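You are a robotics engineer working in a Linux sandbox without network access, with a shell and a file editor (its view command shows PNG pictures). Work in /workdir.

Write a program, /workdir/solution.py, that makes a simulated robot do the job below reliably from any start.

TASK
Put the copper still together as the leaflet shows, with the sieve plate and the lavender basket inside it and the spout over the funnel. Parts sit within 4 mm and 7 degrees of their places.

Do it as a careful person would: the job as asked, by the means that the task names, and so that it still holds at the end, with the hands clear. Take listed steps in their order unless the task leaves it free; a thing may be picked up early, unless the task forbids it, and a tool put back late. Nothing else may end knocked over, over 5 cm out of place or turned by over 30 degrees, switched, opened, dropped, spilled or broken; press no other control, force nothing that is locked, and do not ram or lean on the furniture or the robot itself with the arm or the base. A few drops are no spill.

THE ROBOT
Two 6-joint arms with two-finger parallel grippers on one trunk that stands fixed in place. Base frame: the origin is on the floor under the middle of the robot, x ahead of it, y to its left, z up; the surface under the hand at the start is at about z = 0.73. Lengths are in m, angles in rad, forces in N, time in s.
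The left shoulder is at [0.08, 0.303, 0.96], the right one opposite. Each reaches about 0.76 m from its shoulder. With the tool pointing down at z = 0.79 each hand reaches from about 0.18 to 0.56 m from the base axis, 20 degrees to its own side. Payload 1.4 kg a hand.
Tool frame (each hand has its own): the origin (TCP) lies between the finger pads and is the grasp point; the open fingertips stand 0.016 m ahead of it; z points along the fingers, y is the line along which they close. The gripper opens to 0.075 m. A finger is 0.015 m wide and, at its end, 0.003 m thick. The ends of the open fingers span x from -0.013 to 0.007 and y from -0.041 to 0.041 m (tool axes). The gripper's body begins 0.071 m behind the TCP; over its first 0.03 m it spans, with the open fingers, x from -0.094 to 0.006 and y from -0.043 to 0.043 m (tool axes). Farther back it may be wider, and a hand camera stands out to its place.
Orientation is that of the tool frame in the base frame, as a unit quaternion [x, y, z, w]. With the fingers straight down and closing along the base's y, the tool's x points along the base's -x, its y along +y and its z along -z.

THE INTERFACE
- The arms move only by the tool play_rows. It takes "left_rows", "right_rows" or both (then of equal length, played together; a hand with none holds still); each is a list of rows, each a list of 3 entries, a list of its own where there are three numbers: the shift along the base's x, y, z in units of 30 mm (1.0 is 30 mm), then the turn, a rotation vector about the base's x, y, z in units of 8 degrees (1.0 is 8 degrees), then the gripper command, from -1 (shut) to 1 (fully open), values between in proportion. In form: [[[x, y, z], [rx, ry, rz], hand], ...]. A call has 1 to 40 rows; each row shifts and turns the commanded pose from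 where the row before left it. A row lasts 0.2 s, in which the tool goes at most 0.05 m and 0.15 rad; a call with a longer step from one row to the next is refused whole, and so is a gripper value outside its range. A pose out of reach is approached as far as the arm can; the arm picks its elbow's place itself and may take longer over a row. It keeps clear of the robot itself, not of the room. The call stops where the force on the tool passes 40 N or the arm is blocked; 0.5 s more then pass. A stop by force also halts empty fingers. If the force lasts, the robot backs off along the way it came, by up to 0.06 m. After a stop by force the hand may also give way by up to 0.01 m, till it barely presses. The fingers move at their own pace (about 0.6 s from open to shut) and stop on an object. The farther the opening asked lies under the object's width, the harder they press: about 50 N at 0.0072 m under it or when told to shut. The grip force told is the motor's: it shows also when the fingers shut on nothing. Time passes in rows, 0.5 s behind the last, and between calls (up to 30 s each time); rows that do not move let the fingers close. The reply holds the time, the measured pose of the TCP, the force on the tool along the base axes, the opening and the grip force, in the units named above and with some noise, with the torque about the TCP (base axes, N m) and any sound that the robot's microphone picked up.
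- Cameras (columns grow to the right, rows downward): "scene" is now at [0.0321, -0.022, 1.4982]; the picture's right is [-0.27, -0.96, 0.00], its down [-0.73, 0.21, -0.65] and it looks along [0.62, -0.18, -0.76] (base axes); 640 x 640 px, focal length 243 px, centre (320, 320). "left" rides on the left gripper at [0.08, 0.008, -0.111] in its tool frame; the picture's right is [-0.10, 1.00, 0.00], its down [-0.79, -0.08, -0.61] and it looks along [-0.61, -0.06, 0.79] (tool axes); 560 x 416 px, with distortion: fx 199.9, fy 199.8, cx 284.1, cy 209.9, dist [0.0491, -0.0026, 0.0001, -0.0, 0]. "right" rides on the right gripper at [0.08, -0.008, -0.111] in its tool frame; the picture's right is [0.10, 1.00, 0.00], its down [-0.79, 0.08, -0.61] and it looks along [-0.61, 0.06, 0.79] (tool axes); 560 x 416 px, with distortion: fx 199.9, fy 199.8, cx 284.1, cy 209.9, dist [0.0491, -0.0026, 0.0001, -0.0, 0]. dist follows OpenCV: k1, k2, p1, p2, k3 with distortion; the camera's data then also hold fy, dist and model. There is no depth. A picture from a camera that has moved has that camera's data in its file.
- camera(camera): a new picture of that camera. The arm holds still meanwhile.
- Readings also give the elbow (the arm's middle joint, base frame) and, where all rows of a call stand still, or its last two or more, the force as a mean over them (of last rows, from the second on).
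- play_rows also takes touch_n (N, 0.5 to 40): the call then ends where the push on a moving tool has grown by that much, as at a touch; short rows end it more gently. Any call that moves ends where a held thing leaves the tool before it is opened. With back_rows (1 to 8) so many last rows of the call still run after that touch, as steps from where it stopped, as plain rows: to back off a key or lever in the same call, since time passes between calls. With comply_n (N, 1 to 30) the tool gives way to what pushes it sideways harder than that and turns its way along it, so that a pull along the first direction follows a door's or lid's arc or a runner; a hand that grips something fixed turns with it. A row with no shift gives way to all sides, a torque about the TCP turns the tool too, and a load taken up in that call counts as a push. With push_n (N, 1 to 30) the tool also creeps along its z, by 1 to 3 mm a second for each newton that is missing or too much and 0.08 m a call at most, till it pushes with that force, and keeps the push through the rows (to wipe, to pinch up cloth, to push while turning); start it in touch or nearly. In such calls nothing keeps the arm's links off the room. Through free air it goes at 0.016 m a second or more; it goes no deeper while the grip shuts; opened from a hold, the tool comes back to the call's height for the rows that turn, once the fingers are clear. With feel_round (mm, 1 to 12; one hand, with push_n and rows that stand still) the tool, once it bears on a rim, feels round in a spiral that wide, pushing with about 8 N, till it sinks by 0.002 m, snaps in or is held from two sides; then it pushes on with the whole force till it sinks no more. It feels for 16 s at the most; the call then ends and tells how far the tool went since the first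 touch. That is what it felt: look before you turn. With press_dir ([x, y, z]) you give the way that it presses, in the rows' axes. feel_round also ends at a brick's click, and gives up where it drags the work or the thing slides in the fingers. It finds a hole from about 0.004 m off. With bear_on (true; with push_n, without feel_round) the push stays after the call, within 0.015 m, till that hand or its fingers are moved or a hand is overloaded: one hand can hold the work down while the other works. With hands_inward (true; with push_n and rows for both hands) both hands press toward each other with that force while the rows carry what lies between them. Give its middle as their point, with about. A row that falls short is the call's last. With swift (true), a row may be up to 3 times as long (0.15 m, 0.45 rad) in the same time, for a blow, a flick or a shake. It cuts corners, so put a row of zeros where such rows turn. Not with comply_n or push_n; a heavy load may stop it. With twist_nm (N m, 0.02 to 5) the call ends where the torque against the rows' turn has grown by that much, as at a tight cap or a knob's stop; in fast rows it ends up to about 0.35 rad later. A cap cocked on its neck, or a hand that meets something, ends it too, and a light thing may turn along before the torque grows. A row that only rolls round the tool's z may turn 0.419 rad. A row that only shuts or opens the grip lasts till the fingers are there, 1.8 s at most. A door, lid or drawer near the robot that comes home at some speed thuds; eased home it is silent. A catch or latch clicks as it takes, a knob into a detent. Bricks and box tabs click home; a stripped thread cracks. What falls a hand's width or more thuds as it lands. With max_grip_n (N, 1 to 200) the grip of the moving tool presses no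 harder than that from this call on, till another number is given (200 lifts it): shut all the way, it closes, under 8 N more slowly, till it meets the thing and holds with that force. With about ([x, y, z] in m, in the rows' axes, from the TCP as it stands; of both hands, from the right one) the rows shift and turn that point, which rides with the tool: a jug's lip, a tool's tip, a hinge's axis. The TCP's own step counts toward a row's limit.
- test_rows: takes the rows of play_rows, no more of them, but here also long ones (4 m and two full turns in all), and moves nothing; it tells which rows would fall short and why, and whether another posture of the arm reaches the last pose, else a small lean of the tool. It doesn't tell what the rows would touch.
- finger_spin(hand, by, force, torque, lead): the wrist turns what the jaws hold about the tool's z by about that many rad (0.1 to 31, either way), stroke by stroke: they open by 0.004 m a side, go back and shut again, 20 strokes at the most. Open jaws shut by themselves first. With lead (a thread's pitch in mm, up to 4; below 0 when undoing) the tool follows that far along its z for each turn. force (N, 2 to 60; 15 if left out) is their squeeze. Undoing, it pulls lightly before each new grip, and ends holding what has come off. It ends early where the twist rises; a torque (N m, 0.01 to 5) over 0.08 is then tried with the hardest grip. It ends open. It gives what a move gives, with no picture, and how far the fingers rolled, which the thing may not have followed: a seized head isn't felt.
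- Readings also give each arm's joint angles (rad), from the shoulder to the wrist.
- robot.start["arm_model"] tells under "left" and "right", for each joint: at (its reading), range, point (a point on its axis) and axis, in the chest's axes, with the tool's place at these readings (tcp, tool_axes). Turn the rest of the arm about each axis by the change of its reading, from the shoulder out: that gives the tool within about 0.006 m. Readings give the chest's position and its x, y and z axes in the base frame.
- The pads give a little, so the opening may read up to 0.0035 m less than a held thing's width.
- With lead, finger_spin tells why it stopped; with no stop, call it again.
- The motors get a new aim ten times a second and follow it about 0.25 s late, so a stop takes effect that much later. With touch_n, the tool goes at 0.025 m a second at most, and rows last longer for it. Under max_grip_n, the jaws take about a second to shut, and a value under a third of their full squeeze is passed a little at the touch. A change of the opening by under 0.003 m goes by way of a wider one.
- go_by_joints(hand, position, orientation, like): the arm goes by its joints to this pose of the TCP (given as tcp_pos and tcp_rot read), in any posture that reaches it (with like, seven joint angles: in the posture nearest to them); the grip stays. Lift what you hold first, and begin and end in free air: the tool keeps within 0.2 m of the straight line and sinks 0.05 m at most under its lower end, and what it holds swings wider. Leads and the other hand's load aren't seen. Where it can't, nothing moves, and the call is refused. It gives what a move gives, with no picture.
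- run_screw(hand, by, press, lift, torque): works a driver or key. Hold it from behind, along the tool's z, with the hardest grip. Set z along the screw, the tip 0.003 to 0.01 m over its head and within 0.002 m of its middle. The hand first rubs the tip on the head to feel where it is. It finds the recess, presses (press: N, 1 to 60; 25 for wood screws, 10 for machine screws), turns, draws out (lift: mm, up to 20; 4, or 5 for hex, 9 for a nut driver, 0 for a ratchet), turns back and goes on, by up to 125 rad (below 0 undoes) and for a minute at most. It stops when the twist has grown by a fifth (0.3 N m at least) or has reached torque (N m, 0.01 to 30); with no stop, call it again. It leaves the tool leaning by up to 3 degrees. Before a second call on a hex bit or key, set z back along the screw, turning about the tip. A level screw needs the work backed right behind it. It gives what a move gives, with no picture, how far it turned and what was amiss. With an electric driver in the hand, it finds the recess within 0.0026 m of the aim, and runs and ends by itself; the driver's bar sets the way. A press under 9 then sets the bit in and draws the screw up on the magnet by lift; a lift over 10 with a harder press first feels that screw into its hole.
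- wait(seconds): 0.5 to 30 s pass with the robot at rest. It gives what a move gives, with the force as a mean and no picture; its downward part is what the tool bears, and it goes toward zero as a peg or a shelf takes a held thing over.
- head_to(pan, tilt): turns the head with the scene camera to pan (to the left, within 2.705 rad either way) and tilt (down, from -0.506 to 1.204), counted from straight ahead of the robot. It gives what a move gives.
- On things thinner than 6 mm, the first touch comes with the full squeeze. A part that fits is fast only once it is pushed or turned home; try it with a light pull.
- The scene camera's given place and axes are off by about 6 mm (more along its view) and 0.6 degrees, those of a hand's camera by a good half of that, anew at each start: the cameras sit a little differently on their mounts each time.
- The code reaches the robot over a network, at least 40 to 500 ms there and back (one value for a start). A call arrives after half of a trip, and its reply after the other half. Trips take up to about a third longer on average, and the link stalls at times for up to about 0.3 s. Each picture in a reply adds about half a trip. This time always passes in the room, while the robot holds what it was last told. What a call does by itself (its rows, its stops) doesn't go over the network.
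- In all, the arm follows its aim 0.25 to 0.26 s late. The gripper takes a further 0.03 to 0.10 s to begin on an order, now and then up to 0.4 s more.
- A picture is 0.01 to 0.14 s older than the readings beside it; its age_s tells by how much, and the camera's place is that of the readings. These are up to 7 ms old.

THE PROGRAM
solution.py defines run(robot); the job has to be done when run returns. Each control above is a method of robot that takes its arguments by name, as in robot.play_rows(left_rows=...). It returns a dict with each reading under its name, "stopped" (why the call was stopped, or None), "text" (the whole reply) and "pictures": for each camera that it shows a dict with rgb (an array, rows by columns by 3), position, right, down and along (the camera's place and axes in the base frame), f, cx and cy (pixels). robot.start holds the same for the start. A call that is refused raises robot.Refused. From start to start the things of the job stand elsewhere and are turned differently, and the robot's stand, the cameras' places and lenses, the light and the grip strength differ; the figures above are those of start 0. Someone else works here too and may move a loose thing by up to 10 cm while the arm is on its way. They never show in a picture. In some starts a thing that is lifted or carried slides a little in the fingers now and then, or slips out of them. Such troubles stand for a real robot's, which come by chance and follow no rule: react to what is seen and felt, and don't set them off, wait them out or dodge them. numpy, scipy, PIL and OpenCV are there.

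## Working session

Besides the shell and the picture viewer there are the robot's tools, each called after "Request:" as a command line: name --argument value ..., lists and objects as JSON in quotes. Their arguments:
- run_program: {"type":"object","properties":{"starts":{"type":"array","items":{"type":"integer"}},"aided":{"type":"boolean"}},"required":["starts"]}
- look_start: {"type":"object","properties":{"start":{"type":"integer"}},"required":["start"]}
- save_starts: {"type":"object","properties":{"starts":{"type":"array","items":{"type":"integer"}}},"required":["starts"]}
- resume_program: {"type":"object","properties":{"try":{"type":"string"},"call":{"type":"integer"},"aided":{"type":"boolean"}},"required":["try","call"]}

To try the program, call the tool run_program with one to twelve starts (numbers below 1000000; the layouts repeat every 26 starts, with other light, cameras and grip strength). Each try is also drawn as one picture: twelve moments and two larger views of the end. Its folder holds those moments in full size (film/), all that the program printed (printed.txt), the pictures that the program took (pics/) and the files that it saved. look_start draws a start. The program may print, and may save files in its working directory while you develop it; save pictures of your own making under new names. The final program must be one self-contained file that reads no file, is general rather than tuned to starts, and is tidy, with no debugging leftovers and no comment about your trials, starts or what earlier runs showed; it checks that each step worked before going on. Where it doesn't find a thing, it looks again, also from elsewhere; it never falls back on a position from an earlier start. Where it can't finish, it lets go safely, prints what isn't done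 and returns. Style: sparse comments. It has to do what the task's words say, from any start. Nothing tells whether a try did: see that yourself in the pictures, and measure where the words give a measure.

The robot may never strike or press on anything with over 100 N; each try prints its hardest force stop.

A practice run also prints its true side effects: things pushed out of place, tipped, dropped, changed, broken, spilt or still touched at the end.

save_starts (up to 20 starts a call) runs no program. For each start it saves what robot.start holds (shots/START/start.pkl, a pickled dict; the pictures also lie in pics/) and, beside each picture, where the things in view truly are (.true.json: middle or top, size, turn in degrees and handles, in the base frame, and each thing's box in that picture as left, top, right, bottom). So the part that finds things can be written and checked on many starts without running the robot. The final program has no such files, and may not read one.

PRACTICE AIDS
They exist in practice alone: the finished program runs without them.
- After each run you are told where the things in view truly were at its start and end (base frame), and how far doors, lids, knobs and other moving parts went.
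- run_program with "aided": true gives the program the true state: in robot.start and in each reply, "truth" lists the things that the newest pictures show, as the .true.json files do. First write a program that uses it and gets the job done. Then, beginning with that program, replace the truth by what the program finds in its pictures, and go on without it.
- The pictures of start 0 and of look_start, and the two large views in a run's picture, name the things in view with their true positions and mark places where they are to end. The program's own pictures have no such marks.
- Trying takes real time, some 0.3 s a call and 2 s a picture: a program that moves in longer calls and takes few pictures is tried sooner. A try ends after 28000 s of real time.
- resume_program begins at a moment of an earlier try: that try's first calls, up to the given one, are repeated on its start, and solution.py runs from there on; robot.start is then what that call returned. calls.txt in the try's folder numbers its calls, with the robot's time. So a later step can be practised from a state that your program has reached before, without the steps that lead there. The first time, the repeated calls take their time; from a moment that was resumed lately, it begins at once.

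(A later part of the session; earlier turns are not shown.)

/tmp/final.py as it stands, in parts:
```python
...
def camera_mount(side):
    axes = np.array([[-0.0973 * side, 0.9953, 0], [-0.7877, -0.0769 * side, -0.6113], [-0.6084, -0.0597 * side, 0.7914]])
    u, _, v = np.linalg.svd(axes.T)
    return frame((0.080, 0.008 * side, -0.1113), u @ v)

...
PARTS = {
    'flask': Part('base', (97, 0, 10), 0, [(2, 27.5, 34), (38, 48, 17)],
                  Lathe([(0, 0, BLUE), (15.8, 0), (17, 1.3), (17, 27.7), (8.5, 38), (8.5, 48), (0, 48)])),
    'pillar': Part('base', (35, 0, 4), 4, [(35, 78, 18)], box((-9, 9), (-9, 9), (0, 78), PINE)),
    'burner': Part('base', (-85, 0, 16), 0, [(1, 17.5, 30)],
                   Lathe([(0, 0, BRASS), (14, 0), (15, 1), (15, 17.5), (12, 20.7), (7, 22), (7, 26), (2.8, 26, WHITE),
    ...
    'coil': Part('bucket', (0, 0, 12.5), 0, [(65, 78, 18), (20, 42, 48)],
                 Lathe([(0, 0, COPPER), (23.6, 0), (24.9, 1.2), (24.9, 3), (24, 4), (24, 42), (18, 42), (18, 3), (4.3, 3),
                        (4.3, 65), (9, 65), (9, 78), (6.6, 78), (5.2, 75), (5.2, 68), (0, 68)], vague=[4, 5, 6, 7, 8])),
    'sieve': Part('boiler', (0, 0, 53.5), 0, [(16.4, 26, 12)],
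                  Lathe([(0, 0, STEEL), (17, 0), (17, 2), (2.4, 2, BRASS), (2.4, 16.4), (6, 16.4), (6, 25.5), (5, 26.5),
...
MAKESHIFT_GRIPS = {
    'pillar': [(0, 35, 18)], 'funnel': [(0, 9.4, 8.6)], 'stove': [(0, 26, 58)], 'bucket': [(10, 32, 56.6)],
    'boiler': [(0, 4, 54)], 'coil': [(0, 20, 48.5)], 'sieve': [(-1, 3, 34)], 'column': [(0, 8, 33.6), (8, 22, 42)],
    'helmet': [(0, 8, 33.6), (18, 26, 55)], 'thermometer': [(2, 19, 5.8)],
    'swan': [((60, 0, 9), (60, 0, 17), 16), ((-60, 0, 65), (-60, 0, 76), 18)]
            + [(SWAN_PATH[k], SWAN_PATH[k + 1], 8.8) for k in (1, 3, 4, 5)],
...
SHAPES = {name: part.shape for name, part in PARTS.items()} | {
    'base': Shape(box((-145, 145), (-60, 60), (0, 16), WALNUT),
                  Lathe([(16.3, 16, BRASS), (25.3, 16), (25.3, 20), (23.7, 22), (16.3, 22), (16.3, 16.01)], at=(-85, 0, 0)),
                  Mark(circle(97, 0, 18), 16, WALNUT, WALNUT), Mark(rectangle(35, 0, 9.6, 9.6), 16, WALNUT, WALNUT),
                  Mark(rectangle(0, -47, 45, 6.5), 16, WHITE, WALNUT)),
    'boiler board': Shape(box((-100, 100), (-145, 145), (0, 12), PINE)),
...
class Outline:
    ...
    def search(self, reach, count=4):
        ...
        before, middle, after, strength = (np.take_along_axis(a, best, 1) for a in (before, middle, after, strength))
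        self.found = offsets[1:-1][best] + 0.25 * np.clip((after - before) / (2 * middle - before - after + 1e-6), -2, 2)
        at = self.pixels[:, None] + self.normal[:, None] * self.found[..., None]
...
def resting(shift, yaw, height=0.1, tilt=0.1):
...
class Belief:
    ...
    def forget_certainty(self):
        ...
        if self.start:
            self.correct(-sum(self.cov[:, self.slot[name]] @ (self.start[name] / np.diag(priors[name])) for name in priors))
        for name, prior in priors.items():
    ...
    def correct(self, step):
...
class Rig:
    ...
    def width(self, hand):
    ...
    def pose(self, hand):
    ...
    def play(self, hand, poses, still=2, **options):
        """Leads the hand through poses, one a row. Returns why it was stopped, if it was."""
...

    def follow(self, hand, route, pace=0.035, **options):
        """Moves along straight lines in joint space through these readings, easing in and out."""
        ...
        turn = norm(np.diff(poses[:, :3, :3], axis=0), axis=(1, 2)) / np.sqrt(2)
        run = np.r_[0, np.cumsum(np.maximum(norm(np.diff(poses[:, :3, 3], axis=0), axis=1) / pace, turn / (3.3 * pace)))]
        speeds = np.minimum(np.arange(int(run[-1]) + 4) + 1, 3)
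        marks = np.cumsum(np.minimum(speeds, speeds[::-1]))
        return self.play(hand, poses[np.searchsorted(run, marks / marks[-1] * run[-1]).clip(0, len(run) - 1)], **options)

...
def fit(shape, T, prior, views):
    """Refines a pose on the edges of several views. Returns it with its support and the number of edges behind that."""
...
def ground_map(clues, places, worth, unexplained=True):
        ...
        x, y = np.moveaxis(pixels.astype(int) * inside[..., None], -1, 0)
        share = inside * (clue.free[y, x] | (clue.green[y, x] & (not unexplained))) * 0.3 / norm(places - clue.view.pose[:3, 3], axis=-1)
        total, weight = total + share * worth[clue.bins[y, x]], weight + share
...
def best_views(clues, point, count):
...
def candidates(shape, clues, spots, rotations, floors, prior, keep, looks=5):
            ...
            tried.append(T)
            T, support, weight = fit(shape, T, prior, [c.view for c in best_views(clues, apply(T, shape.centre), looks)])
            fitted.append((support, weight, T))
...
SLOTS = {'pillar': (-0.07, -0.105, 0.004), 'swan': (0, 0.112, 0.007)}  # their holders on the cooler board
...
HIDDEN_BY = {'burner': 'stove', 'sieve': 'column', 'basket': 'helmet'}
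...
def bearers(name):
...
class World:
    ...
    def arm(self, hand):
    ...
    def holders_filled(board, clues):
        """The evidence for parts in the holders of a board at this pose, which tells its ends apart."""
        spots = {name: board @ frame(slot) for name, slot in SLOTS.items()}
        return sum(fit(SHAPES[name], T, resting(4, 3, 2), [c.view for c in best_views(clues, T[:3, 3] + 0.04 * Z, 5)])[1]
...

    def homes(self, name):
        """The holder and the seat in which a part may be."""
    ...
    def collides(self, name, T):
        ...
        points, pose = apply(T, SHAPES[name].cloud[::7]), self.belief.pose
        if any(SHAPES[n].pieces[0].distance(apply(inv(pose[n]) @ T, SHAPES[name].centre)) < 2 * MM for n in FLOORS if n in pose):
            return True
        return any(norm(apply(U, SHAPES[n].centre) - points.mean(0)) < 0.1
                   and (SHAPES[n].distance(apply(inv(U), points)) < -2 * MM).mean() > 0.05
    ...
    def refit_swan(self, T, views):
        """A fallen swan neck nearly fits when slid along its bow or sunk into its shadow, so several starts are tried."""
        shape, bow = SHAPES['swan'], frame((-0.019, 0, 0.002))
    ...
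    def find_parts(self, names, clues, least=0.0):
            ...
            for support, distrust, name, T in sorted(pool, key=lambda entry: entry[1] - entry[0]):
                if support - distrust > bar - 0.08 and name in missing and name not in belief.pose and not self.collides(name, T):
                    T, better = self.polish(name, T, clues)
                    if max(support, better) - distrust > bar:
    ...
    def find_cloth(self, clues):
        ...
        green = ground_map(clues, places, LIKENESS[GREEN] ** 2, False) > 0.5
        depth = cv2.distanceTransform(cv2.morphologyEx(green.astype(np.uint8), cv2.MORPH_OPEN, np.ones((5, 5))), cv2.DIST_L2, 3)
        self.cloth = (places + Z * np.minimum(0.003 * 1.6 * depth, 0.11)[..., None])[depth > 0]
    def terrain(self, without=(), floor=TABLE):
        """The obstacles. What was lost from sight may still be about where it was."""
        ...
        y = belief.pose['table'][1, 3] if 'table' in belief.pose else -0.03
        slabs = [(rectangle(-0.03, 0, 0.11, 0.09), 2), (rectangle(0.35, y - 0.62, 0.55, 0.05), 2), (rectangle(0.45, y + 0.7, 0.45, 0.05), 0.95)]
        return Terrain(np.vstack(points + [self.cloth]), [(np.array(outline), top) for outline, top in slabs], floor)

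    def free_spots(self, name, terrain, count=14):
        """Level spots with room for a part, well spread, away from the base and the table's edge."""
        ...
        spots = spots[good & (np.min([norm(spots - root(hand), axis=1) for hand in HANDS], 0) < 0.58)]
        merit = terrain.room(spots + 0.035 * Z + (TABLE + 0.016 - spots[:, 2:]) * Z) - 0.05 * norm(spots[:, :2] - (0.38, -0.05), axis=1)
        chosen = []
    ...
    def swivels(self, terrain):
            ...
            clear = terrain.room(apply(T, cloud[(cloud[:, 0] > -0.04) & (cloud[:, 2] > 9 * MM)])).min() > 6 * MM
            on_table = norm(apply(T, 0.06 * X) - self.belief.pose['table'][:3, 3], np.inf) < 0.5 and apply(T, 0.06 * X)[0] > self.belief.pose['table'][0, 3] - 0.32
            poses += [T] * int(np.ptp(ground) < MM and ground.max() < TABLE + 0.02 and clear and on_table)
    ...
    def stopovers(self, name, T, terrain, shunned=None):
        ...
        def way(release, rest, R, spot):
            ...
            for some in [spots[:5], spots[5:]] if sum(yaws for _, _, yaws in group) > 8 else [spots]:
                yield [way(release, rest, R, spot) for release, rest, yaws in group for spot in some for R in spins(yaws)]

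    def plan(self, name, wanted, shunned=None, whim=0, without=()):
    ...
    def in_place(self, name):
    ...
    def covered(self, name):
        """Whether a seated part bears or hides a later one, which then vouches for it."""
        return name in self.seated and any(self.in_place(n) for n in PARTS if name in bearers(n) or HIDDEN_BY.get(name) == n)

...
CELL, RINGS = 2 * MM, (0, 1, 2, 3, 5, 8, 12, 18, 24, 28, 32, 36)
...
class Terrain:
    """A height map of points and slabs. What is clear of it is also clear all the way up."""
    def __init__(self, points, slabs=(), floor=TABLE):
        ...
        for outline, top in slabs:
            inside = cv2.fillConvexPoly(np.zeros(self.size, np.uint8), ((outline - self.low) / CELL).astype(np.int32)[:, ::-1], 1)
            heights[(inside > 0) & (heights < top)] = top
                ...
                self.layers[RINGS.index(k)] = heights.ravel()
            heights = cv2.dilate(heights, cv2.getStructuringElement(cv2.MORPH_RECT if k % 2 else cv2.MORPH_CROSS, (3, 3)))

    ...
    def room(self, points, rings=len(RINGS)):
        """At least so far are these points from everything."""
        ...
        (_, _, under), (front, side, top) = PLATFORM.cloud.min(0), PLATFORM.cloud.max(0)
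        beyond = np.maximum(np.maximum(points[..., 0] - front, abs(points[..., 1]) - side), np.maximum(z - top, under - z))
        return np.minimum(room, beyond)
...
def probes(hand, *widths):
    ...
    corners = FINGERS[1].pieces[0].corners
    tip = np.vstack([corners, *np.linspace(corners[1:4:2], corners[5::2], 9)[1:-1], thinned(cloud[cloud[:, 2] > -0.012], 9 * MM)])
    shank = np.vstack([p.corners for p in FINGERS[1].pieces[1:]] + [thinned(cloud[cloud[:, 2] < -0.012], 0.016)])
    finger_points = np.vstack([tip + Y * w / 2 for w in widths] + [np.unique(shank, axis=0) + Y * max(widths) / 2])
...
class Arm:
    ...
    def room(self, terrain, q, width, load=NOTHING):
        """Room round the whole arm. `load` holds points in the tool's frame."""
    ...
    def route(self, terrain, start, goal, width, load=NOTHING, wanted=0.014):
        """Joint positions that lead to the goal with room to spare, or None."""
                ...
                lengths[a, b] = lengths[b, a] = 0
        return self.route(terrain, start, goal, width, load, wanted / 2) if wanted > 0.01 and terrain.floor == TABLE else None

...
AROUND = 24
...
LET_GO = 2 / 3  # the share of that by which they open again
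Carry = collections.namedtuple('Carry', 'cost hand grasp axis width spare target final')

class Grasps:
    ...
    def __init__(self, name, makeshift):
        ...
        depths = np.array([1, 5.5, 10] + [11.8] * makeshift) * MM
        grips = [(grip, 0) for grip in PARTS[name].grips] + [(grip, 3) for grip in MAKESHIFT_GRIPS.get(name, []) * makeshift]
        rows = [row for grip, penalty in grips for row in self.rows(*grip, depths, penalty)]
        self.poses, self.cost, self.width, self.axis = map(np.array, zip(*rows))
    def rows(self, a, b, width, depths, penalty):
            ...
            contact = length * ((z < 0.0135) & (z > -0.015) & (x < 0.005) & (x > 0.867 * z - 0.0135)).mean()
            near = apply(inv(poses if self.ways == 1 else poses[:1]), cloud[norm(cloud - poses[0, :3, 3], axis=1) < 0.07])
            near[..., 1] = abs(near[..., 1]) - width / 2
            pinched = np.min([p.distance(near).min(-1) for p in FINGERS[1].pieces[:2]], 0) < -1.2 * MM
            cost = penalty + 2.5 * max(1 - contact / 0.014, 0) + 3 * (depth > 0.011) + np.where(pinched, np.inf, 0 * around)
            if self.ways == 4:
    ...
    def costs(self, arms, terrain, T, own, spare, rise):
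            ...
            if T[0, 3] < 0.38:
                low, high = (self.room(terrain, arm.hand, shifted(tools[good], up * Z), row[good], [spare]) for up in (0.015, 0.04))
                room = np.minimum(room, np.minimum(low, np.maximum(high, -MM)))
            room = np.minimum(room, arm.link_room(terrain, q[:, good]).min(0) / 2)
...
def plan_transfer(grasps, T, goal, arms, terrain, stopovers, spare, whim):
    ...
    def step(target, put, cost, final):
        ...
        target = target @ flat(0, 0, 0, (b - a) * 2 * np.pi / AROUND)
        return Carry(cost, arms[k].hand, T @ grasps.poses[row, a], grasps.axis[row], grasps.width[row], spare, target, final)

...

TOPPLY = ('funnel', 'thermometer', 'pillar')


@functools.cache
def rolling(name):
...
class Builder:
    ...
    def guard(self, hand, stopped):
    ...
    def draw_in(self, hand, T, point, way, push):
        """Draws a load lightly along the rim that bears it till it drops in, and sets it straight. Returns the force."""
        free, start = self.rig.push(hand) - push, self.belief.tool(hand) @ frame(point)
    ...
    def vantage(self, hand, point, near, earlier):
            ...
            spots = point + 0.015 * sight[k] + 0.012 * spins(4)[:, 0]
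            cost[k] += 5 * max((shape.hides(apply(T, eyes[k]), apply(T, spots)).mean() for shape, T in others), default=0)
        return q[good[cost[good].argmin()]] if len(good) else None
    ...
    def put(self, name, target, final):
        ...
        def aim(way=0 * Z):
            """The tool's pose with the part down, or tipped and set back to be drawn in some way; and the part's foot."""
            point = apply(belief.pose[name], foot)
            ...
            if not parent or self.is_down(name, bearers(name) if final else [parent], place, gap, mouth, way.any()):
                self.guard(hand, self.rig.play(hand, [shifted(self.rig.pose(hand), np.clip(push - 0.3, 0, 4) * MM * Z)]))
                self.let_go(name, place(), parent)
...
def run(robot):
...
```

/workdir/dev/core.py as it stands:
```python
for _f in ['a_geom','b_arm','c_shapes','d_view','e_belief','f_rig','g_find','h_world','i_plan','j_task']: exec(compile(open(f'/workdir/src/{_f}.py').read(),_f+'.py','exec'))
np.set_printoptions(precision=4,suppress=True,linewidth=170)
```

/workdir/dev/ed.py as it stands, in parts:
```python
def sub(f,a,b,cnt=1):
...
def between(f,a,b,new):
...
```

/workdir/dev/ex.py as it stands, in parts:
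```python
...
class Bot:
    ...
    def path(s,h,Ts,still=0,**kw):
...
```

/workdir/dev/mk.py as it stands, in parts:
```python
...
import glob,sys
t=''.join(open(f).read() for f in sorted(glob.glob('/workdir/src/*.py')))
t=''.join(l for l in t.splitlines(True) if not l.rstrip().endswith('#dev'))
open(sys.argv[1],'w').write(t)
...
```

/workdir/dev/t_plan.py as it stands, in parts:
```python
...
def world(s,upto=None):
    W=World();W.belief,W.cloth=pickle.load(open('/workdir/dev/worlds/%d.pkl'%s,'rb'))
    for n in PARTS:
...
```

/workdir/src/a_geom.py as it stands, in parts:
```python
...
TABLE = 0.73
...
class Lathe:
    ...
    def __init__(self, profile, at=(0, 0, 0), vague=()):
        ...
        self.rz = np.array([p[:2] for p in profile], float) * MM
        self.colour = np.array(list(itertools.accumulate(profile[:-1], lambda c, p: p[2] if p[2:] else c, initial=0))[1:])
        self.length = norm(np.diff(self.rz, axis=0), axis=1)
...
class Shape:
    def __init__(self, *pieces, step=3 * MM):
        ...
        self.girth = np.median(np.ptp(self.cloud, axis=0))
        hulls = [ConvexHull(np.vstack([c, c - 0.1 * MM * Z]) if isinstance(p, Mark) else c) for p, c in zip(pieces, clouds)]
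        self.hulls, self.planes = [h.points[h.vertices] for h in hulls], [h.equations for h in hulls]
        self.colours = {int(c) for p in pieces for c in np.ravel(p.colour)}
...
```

```bash
cd /workdir; cat > /tmp/e4.py <<'E'
import sys; sys.path.insert(0,'/workdir/dev')
from ed import *
A,ARM,S='a_geom.py','b_arm.py','c_shapes.py'
def line(f,start,new):
    s=open('/workdir/src/'+f).read().split('\n');k=[i for i,l in enumerate(s) if l.strip().startswith(start)];assert len(k)==1,(f,start,k)
    ind=' '*(len(s[k[0]])-len(s[k[0]].lstrip()));s[k[0]]='\n'.join(ind+l for l in new.split('\n'));open('/workdir/src/'+f,'w').write('\n'.join(s))
line(A,"self.colour = np.array(list(itertools.accumulate","colours = itertools.accumulate(profile[1:-1], lambda c, p: p[2] if p[2:] else c, initial=profile[0][2])\nself.colour = np.array(list(colours))")
line(A,"hulls = [ConvexHull(np.vstack([c, c","hulls = [ConvexHull(np.vstack([c, c - 0.1 * MM * Z]) if isinstance(p, Mark) else c)\n         for p, c in zip(pieces, clouds)]")
line(ARM,"axes = np.array([[-0.0973","axes = np.array([[-0.0973 * side, 0.9953, 0], [-0.7877, -0.0769 * side, -0.6113],\n                 [-0.6084, -0.0597 * side, 0.7914]])")
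sub(S,"""(18, 42), (18, 3), (4.3, 3),
                        (4.3, 65), (9, 65), (9, 78), (6.6, 78), (5.2, 75), (5.2, 68), (0, 68)], vague=[4, 5, 6, 7, 8])),""","""(18, 42), (18, 3),
                        (4.3, 3), (4.3, 65), (9, 65), (9, 78), (6.6, 78), (5.2, 75), (5.2, 68), (0, 68)],
                       vague=[4, 5, 6, 7, 8])),""")
sub(S,"(16.3, 16.01)], at=(-85, 0, 0)),","(16.3, 16.01)],\n                        at=(-85, 0, 0)),")
line(V,"self.found = offsets[1:-1][best]","peak = np.clip((after - before) / (2 * middle - before - after + 1e-6), -2, 2)\nself.found = offsets[1:-1][best] + 0.25 * peak")
line(B,"self.correct(-sum(self.cov","self.correct(-sum(self.cov[:, self.slot[name]] @ (self.start[name] / np.diag(prior))\n                  for name, prior in priors.items()))")
line(R,"run = np.r_[0, np.cumsum(np.maximum(","shift = norm(np.diff(poses[:, :3, 3], axis=0), axis=1)\nrun = np.r_[0, np.cumsum(np.maximum(shift, turn / 3.3) / pace)]")
line(R,"return self.play(hand, poses[np.searchsorted","return self.play(hand, poses[np.searchsorted(run, marks / marks[-1] * run[-1]).clip(0, len(run) - 1)])")
sub(R,"def follow(self, hand, route, pace=0.035, **options):","def follow(self, hand, route, pace=0.035):")
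line(F,"share = inside * (clue.free","counted = clue.free[y, x] | (clue.green[y, x] & (not unexplained))\nshare = inside * counted * 0.3 / norm(places - clue.view.pose[:3, 3], axis=-1)")
line(F,"T, support, weight = fit(shape, T, prior, [c.view","views = [c.view for c in best_views(clues, apply(T, shape.centre), looks)]\nT, support, weight = fit(shape, T, prior, views)")
between(W,"        spots = {name: board @ frame(slot)","    def homes(","""        evidence = 0
        for name, slot in SLOTS.items():
            T = board @ frame(slot)
            views = [c.view for c in best_views(clues, T[:3, 3] + 0.04 * Z, 5)]
            evidence += fit(SHAPES[name], T, resting(4, 3, 2), views)[1]
        return evidence

""")
sub(W,"""        if any(SHAPES[n].pieces[0].distance(apply(inv(pose[n]) @ T, SHAPES[name].centre)) < 2 * MM for n in FLOORS if n in pose):
""","""        if any(SHAPES[n].pieces[0].distance(apply(inv(pose[n]) @ T, SHAPES[name].centre)) < 2 * MM
               for n in FLOORS if n in pose):
""")
sub(W,"A fallen swan neck nearly fits when slid along its bow or sunk into its shadow, so several starts are tried.","A fallen swan neck also nearly fits when slid along its bow or sunk into its shadow.")
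sub(W,"""                if support - distrust > bar - 0.08 and name in missing and name not in belief.pose and not self.collides(name, T):
""","""                wanted = name in missing and name not in belief.pose
                if wanted and support - distrust > bar - 0.08 and not self.collides(name, T):
""")
line(W,"depth = cv2.distanceTransform(","green = cv2.morphologyEx(green.astype(np.uint8), cv2.MORPH_OPEN, np.ones((5, 5)))\ndepth = cv2.distanceTransform(green, cv2.DIST_L2, 3)")
between(W,"        slabs = [(rectangle(-0.03","    def free_spots(","""        trunk = np.array(rectangle(-0.03, 0, 0.11, 0.09)), 2
        wall = np.array(rectangle(0.35, y - 0.62, 0.55, 0.05)), 2
        cabinet = np.array(rectangle(0.45, y + 0.7, 0.45, 0.05)), 0.95
        return Terrain(np.vstack(points + [self.cloth]), [trunk, wall, cabinet], floor)

""")
line(W,"merit = terrain.room(spots + 0.035","room = terrain.room(spots * (1, 1, 0) + (TABLE + 0.051) * Z)\nmerit = room - 0.05 * norm(spots[:, :2] - (0.38, -0.05), axis=1)")
line(W,"on_table = norm(apply(T","on_table = (abs(apply(T, 0.06 * X) - self.belief.pose['table'][:3, 3])[:2] < (0.32, 0.5)).all()")
line(W,"yield [way(release, rest, R, spot)","yield [way(release, rest, R, spot)\n       for release, rest, yaws in group for spot in some for R in spins(yaws)]")
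line(W,"return name in self.seated and any(self.in_place(n) for n in PARTS if","later = [n for n in PARTS if name in bearers(n) or HIDDEN_BY.get(name) == n]\nreturn name in self.seated and any(map(self.in_place, later))")
line(P,"inside = cv2.fillConvexPoly(","cells = ((outline - self.low) / CELL).astype(np.int32)[:, ::-1]\ninside = cv2.fillConvexPoly(np.zeros(self.size, np.uint8), cells, 1)")
line(P,"heights = cv2.dilate(heights","kernel = cv2.getStructuringElement(cv2.MORPH_RECT if k % 2 else cv2.MORPH_CROSS, (3, 3))\nheights = cv2.dilate(heights, kernel)")
line(P,"beyond = np.maximum(np.maximum(points","beside = np.maximum(points[..., 0] - front, abs(points[..., 1]) - side)\nbeyond = np.maximum(beside, np.maximum(z - top, under - z))")
line(P,"tip = np.vstack([corners,","tip = np.vstack([corners, *np.linspace(corners[1:4:2], corners[5::2], 9)[1:-1],\n                 thinned(cloud[cloud[:, 2] > -0.012], 9 * MM)])")
line(P,"return self.route(terrain, start, goal, width, load, wanted / 2)","if wanted > 0.01 and terrain.floor == TABLE:\n    return self.route(terrain, start, goal, width, load, wanted / 2)\nreturn None")
line(P,"grips = [(grip, 0) for grip","grips = [(grip, 0) for grip in PARTS[name].grips]\ngrips += [(grip, 3) for grip in MAKESHIFT_GRIPS.get(name, []) if makeshift]")
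line(P,"near = apply(inv(poses if","near = cloud[norm(cloud - poses[0, :3, 3], axis=1) < 0.07]\nnear = apply(inv(poses if self.ways == 1 else poses[:1]), near)")
line(P,"cost = penalty + 2.5 * max(","cost = np.where(pinched, np.inf, np.zeros(AROUND))\ncost += penalty + 2.5 * max(1 - contact / 0.014, 0) + 3 * (depth > 0.011)")
line(P,"low, high = (self.room(terrain","low, high = (self.room(terrain, arm.hand, shifted(tools[good], up * Z), row[good], [spare])\n             for up in (0.015, 0.04))")
line(P,"return Carry(cost, arms[k].hand","grasp = T @ grasps.poses[row, a]\nreturn Carry(cost, arms[k].hand, grasp, grasps.axis[row], grasps.width[row], spare, target, final)")
sub(J,"Draws a load lightly along the rim that bears it till it drops in, and sets it straight. Returns the force.","Draws a load lightly along the rim that bears it till it drops in, and straightens it. Returns the force.")
line(J,"cost[k] += 5 * max((shape.hides","hidden = [shape.hides(apply(T, eyes[k]), apply(T, spots)).mean() for shape, T in others]\ncost[k] += 5 * max(hidden, default=0)")
sub(J,"The tool's pose with the part down, or tipped and set back to be drawn in some way; and the part's foot.","The tool's pose with the part down, or tipped and set back to be drawn in; and the part's foot.")
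line(J,"self.guard(hand, self.rig.play(hand, [shifted(self.rig.pose(hand), np.clip","eased = shifted(self.rig.pose(hand), np.clip(push - 0.3, 0, 4) * MM * Z)\nself.guard(hand, self.rig.play(hand, [eased]))")
sub(P,"""

TOPPLY = ('funnel', 'thermometer', 'pillar')
""","")
sub(P,"Carry = collections","TOPPLY = ('funnel', 'thermometer', 'pillar')\nCarry = collections")
sub(W,"confirm\n\n\nFLOORS","confirm\nFLOORS")
E
python /tmp/e4.py; cd dev; python mk.py /tmp/final.py; grep -n '.\{121,\}' /tmp/final.py; python - <<'E'
import numpy as np
old={};new={}
for f in ['a_geom','b_arm','c_shapes']:
    exec(open(f'/workdir/dev/src_v6/{f}.py').read(),old);exec(open(f'/workdir/src/{f}.py').read(),new)
for n in old['SHAPES']:
    for a,b in zip(old['SHAPES'][n].pieces,new['SHAPES'][n].pieces):
        if not np.array_equal(a.colour,b.colour): print(n,a.colour,b.colour)
E
cat t_fall.py | head -30; time python t_plan.py swan 3 8 12
```

```text
2500 lines; 0 over 120
swan [1 1 2 2 2 2 2] [2 2 2 2 2 2 2 2]
swan [1 1 2 2 2] [2 2 2 2 2 2]
from t_plan import *
import sys
def fallen_world(s,n,rng,tilt=None):
    W=world(s,n);B=W.belief;ter=W.terrain([n]);a,b=B.pose[n][:2,3],W.goal(n)[:2,3];sh=SHAPES[n]
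    t=rolling(n)[int(np.arccos(rng.uniform(-1,1))/DEG)] if tilt is None else tilt
    while t==0: t=rolling(n)[int(np.arccos(rng.uniform(-1,1))/DEG)]
    for k in range(500):
        R=turns(2,rng.uniform(0,6.3))@(turns(0,rng.choice([-1,1])*np.pi/2) if n=='swan' else turns(1,t*DEG)@turns(2,rng.choice([.5,1,1.5])*np.pi*(n=='bucket')))
        p=a+(b-a)*rng.uniform(0,.8)+rng.normal(size=2)*.035
        T=standing(n,R,np.r_[p,0]);P=apply(T,sh.cloud);h=ter.layers[0,ter.cells(P)]
        if np.ptp(h)<MM and h.max()<TABLE+.02 and p[0]>B.pose['table'][0,3]-.33 and (ter.layers[1,ter.cells(P)]<h+MM).all():
            B.pose[n]=shifted(T,h.max()*Z);return W
if __name__=='__main__':
    seed=int(sys.argv[1]);rng=np.random.default_rng(seed)
    for rep in range(int(sys.argv[2])):
      for n in sys.argv[3:] or PARTS:
        s=rng.integers(26);W=fallen_world(s,n,rng)
        if W is None: continue
        T=W.belief.pose[n];pickle.dump((s,n,T),open('/tmp/fall_%d_%d_%s.pkl'%(seed,rep,n),'wb'))
        print('%d_%d'%(seed,rep),'L%d'%s,n[:5],'t%.0f'%(tilt_of(T)/DEG),T[:2,3].round(2),chain_(W,n,True,5),flush=True)
 3 swan w9 r c5 l22,22 2s;
 8 swan w9 r>t4 c40 l36,39 69s; swan w18 r>t4 c25 l56,56 37s; swan w18 r c10 l56,60 1s;
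12 swan w18 r c5 l30,30 1s;
real	1m50.341s
user	1m47.477s
sys	0m0.896s
```

```bash
cd /workdir; cat > solution.py <<'E'
import sys,os; os.environ['OMP_NUM_THREADS']=os.environ['OPENBLAS_NUM_THREADS']='1'; sys.path.insert(0,'/workdir/dev')
from spy import *
def run(robot): go(robot,lambda r:Dropper(r,lambda g:['swan','flask','pillar']))
E
df -h /workdir | tail -1; cat dev/dg.py
```

```text
/dev/vda        252G  6.9G   75G   9% /
import sys,re,glob
for d in sorted(glob.glob('/workdir/runs/%s'%sys.argv[1]),key=lambda d:int(d.split('start')[1])):
    L=open(d+'/notes.txt').read().split('\n');out=[];mis=[]
    for l in L:
        m=re.search(r'fault ([\d.]+)',l);g=re.search(r'gap (-?[\d.]+)',l);s=re.search(r'slide\? ([\d.]+) -> ([\d.]+)',l)
        if m and float(m[1])<3: mis.append(l.split()[1][:3]+m[1].lstrip('0'))
        if 'DROP' in l or 'LOST' in l or 'SETBACK' in l or 'found' in l or 'relay' in l or 'FINAL' in l or (g and not -3<float(g[1])<3.3) or (s and float(s[2])>float(s[1])+.02):
            if g: l=l[:l.index(' of ')].replace('pressed ','')+'/'+l.split(' of ')[1].split()[0]
            out.append(re.sub(r' +',' ',re.sub(r'np.float64\(([\d.]{4})\d*\)',r'\1',re.sub(r' F-?\d.*','',l.replace('base     SETBACK','!')))).strip()[:210 if 'FINAL' in l else 100])
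    n=int(sys.argv[2]) if sys.argv[2:] else 25
    print('==',d.split('/')[-1],' '.join(mis));print('  '+' ; '.join(out[:n]+[o for o in out[n:] if 'FINAL' in o]))
```

Request:
run_program --starts '[2,6,10,7]' --aided true

```text
start 2: the program ran to its end; ended at 1983 s after 912 calls; force stops 0; side effects: none; picture: runs/026_start2/film.png
truly, at the start (base frame, m): still base middle [0.462, -0.161, 0.741], turned -89.0 degrees; spirit burner middle [0.355, 0.092, 0.758], turned -150.0 degrees; stove ring middle [0.352, 0.264, 0.754], turned 59.0 degrees; copper boiler middle [0.539, 0.29, 0.765], turned 81.0 degrees; sieve plate middle [0.298, 0.036, 0.755], turned 27.0 degrees; copper column middle [0.602, -0.031, 0.756], turned 115.0 degrees; lavender basket middle [0.36, -0.175, 0.749], turned 139.0 degrees; onion helmet middle [0.489, 0.062, 0.766], turned -95.0 degrees; square pillar middle [0.33, -0.39, 0.773], turned -90.0 degrees; blue receiving flask middle [0.323, -0.273, 0.754], turned 104.0 degrees; porcelain funnel middle [0.595, -0.512, 0.745], turned 21.0 degrees; cooling bucket middle [0.404, -0.506, 0.781], turned 93.0 degrees; cooling coil middle [0.592, -0.334, 0.775], turned -87.0 degrees; swan neck middle [0.547, -0.46, 0.782], turned -90.0 degrees; thermometer middle [0.29, -0.352, 0.745], turned -3.0 degrees; boiler board middle [0.401, 0.122, 0.736], turned -95.0 degrees
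truly, at the end (base frame, m): still base middle [0.462, -0.161, 0.741], turned -89.0 degrees; spirit burner middle [0.461, -0.076, 0.762], turned -149.0 degrees; stove ring middle [0.461, -0.076, 0.77], turned 21.0 degrees; copper boiler middle [0.462, -0.076, 0.823], turned 34.0 degrees; copper column middle [0.462, -0.075, 0.876], turned 91.0 degrees; onion helmet middle [0.462, -0.075, 0.922], turned -114.0 degrees; square pillar middle [0.463, -0.195, 0.773], turned -89.0 degrees; blue receiving flask middle [0.465, -0.258, 0.764], turned 121.0 degrees; porcelain funnel middle [0.466, -0.258, 0.791], turned 45.0 degrees; cooling bucket middle [0.464, -0.213, 0.837], turned -89.0 degrees; cooling coil middle [0.464, -0.195, 0.855], turned -137.0 degrees; swan neck middle [0.239, -0.136, 0.739], turned -83.0 degrees; thermometer middle [0.29, -0.352, 0.745], turned -3.0 degrees; cooler board middle [0.441, -0.457, 0.766], turned -90.0 degrees; boiler board middle [0.401, 0.121, 0.736], turned -95.0 degrees
Setback: the flask has slid in the fingers
Setback: the pillar slipped out of the fingers
Setback: the swan slipped out of the fingers
Setback: no clear way for the right arm
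Setback: no clear way for the right arm
Setback: no clear way for the right arm
Setback: no clear way for the right arm
Setback: the swan slipped out of the fingers
Not done, these are not in place: swan, thermometer
calls 912 real 4154 cpu 1771 mem 1399

start 6: the program ran to its end; ended at 1867 s after 930 calls; force stops 0; side effects: none; picture: runs/026_start6/film.png
truly, at the start (base frame, m): still base middle [0.415, -0.125, 0.741], turned -90.0 degrees; spirit burner middle [0.391, 0.127, 0.758], turned 166.0 degrees; stove ring middle [0.308, 0.165, 0.766], turned 167.0 degrees; copper boiler middle [0.587, 0.258, 0.765], turned -67.0 degrees; sieve plate middle [0.314, 0.003, 0.743], turned 119.0 degrees; copper column middle [0.528, -0.026, 0.756], turned 10.0 degrees; lavender basket middle [0.334, 0.287, 0.749], turned -166.0 degrees; onion helmet middle [0.477, 0.108, 0.766], turned -90.0 degrees; square pillar middle [0.28, -0.34, 0.773], turned -90.0 degrees; blue receiving flask middle [0.391, -0.335, 0.77], turned -78.0 degrees; porcelain funnel middle [0.558, -0.488, 0.745], turned 22.0 degrees; cooling bucket middle [0.376, -0.547, 0.767], turned -159.0 degrees; cooling coil middle [0.296, -0.222, 0.769], turned -41.0 degrees; swan neck middle [0.497, -0.41, 0.782], turned -90.0 degrees; thermometer middle [0.23, -0.358, 0.745], turned -56.0 degrees; boiler board middle [0.385, 0.16, 0.736], turned -90.0 degrees
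truly, at the end (base frame, m): still base middle [0.415, -0.125, 0.741], turned -90.0 degrees; spirit burner middle [0.415, -0.04, 0.762], turned 44.0 degrees; stove ring middle [0.415, -0.041, 0.77], turned 151.0 degrees; copper boiler middle [0.415, -0.042, 0.823], turned -114.0 degrees; copper column middle [0.416, -0.041, 0.876], turned -46.0 degrees; onion helmet middle [0.417, -0.041, 0.922], turned -112.0 degrees; square pillar middle [0.415, -0.16, 0.773], turned 89.0 degrees; blue receiving flask middle [0.416, -0.223, 0.764], turned -159.0 degrees; porcelain funnel middle [0.415, -0.222, 0.791], turned 53.0 degrees; cooling bucket middle [0.415, -0.178, 0.837], turned -91.0 degrees; cooling coil middle [0.417, -0.16, 0.855], turned -45.0 degrees; swan neck middle [0.238, -0.179, 0.739], turned 65.0 degrees; thermometer middle [0.23, -0.358, 0.745], turned -56.0 degrees; cooler board middle [0.385, -0.41, 0.766], turned -90.0 degrees; boiler board middle [0.385, 0.16, 0.736], turned -90.0 degrees
Setback: the flask slipped out of the fingers
Setback: the pillar slipped out of the fingers
Setback: the swan slipped out of the fingers
Setback: the swan has shifted in the fingers
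Setback: no way to take the swan
Setback: the swan slipped out of the fingers
Not done, these are not in place: swan, thermometer
calls 930 real 3907 cpu 1587 mem 1399

start 10: the program ran to its end; ended at 2369 s after 1017 calls; force stops 0; side effects: none; picture: runs/026_start10/film.png
truly, at the start (base frame, m): still base middle [0.465, -0.275, 0.741], turned -90.0 degrees; spirit burner middle [0.344, -0.133, 0.746], turned 70.0 degrees; stove ring middle [0.421, 0.157, 0.754], turned 60.0 degrees; copper boiler middle [0.635, 0.164, 0.765], turned -67.0 degrees; sieve plate middle [0.387, 0.013, 0.755], turned 139.0 degrees; copper column middle [0.312, -0.23, 0.756], turned -10.0 degrees; lavender basket middle [0.337, 0.148, 0.749], turned 30.0 degrees; onion helmet middle [0.527, -0.042, 0.766], turned -90.0 degrees; square pillar middle [0.33, -0.49, 0.773], turned -90.0 degrees; blue receiving flask middle [0.34, -0.594, 0.77], turned 175.0 degrees; porcelain funnel middle [0.594, -0.488, 0.745], turned -170.0 degrees; cooling bucket middle [0.342, -0.355, 0.765], turned 115.0 degrees; cooling coil middle [0.587, -0.29, 0.769], turned -111.0 degrees; swan neck middle [0.547, -0.56, 0.782], turned -90.0 degrees; thermometer middle [0.476, -0.454, 0.745], turned 145.0 degrees; boiler board middle [0.435, 0.01, 0.736], turned -90.0 degrees
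truly, at the end (base frame, m): still base middle [0.466, -0.274, 0.741], turned -90.0 degrees; spirit burner middle [0.466, -0.19, 0.762], turned 86.0 degrees; stove ring middle [0.467, -0.19, 0.77], turned 30.0 degrees; copper boiler middle [0.467, -0.19, 0.823], turned -100.0 degrees; copper column middle [0.468, -0.19, 0.876], turned -7.0 degrees; onion helmet middle [0.468, -0.191, 0.922], turned -100.0 degrees; square pillar middle [0.466, -0.31, 0.773], turned -90.0 degrees; blue receiving flask middle [0.465, -0.372, 0.764], turned -153.0 degrees; porcelain funnel middle [0.466, -0.373, 0.791], turned -17.0 degrees; cooling bucket middle [0.467, -0.328, 0.837], turned -90.0 degrees; cooling coil middle [0.467, -0.31, 0.855], turned -156.0 degrees; swan neck middle [0.468, -0.25, 0.93], turned -90.0 degrees; thermometer middle [0.468, -0.191, 0.977], turned 179.0 degrees; cooler board middle [0.434, -0.56, 0.766], turned -90.0 degrees; boiler board middle [0.435, 0.01, 0.736], turned -90.0 degrees
Setback: the flask is not where it was
Setback: the flask slipped out of the fingers
Setback: the pillar has slid in the fingers
Setback: the boiler is not where it was
Setback: the boiler is not where it was
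Setback: the boiler is not where it was
Setback: the boiler is not where it was
Setback: the boiler is not where it was
Setback: the boiler is not where it was
Setback: the swan slipped out of the fingers
Setback: the swan has shifted in the fingers
Setback: the swan slipped out of the fingers
The still is assembled.
calls 1017 real 4654 cpu 1960 mem 1402

start 7: the program ran to its end; ended at 2422 s after 1109 calls; force stops 0; side effects: none; picture: runs/026_start7/film.png
truly, at the start (base frame, m): still base middle [0.532, -0.161, 0.741], turned -84.0 degrees; spirit burner middle [0.469, 0.234, 0.758], turned 89.0 degrees; stove ring middle [0.394, 0.292, 0.76], turned 83.0 degrees; copper boiler middle [0.575, 0.197, 0.773], turned -96.0 degrees; sieve plate middle [0.341, -0.012, 0.743], turned -131.0 degrees; copper column middle [0.603, 0.333, 0.756], turned 17.0 degrees; lavender basket middle [0.382, 0.203, 0.761], turned 111.0 degrees; onion helmet middle [0.564, 0.094, 0.766], turned -96.0 degrees; square pillar middle [0.37, -0.37, 0.773], turned -89.0 degrees; blue receiving flask middle [0.357, -0.232, 0.754], turned 94.0 degrees; porcelain funnel middle [0.418, -0.225, 0.745], turned -61.0 degrees; cooling bucket middle [0.446, -0.553, 0.768], turned 120.0 degrees; cooling coil middle [0.335, -0.567, 0.769], turned -3.0 degrees; swan neck middle [0.589, -0.434, 0.782], turned -89.0 degrees; thermometer middle [0.645, -0.264, 0.745], turned 179.0 degrees; cooler board middle [0.477, -0.438, 0.766], turned -89.0 degrees
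truly, at the end (base frame, m): still base middle [0.532, -0.161, 0.741], turned -84.0 degrees; spirit burner middle [0.524, -0.076, 0.762], turned -116.0 degrees; stove ring middle [0.524, -0.077, 0.77], turned -27.0 degrees; copper boiler middle [0.525, -0.078, 0.823], turned -133.0 degrees; copper column middle [0.526, -0.077, 0.876], turned -19.0 degrees; onion helmet middle [0.526, -0.076, 0.922], turned -109.0 degrees; square pillar middle [0.536, -0.195, 0.773], turned -84.0 degrees; porcelain funnel middle [0.545, -0.257, 0.791], turned -78.0 degrees; cooling bucket middle [0.539, -0.213, 0.837], turned -84.0 degrees; cooling coil middle [0.538, -0.196, 0.855], turned 56.0 degrees; swan neck middle [0.619, -0.372, 0.749], turned -68.0 degrees; thermometer middle [0.645, -0.264, 0.745], turned 179.0 degrees; cooler board middle [0.477, -0.437, 0.766], turned -89.0 degrees; boiler board middle [0.478, 0.155, 0.736], turned -96.0 degrees
Setback: not found: coil
Setback: the flask slipped out of the fingers
Setback: the pillar slipped out of the fingers
Setback: the seat of the burner has moved
Setback: the seat of the burner has moved
Setback: the seat of the burner has moved
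Setback: the seat of the burner has moved
Setback: the seat of the burner has moved
Setback: the swan slipped out of the fingers
Setback: no way to take the swan
Setback: no way to take the swan
Setback: no way to take the swan
Setback: no way to take the swan
Setback: no way to take the swan
Setback: no way to take the swan
Setback: no way to take the swan
Setback: no way to take the swan
Setback: no way to take the swan
Setback: no way to take the swan
Setback: no way to take the swan
Setback: no way to take the swan
Not done, these are not in place: swan, thermometer
calls 1109 real 2845 cpu 418 mem 323
```

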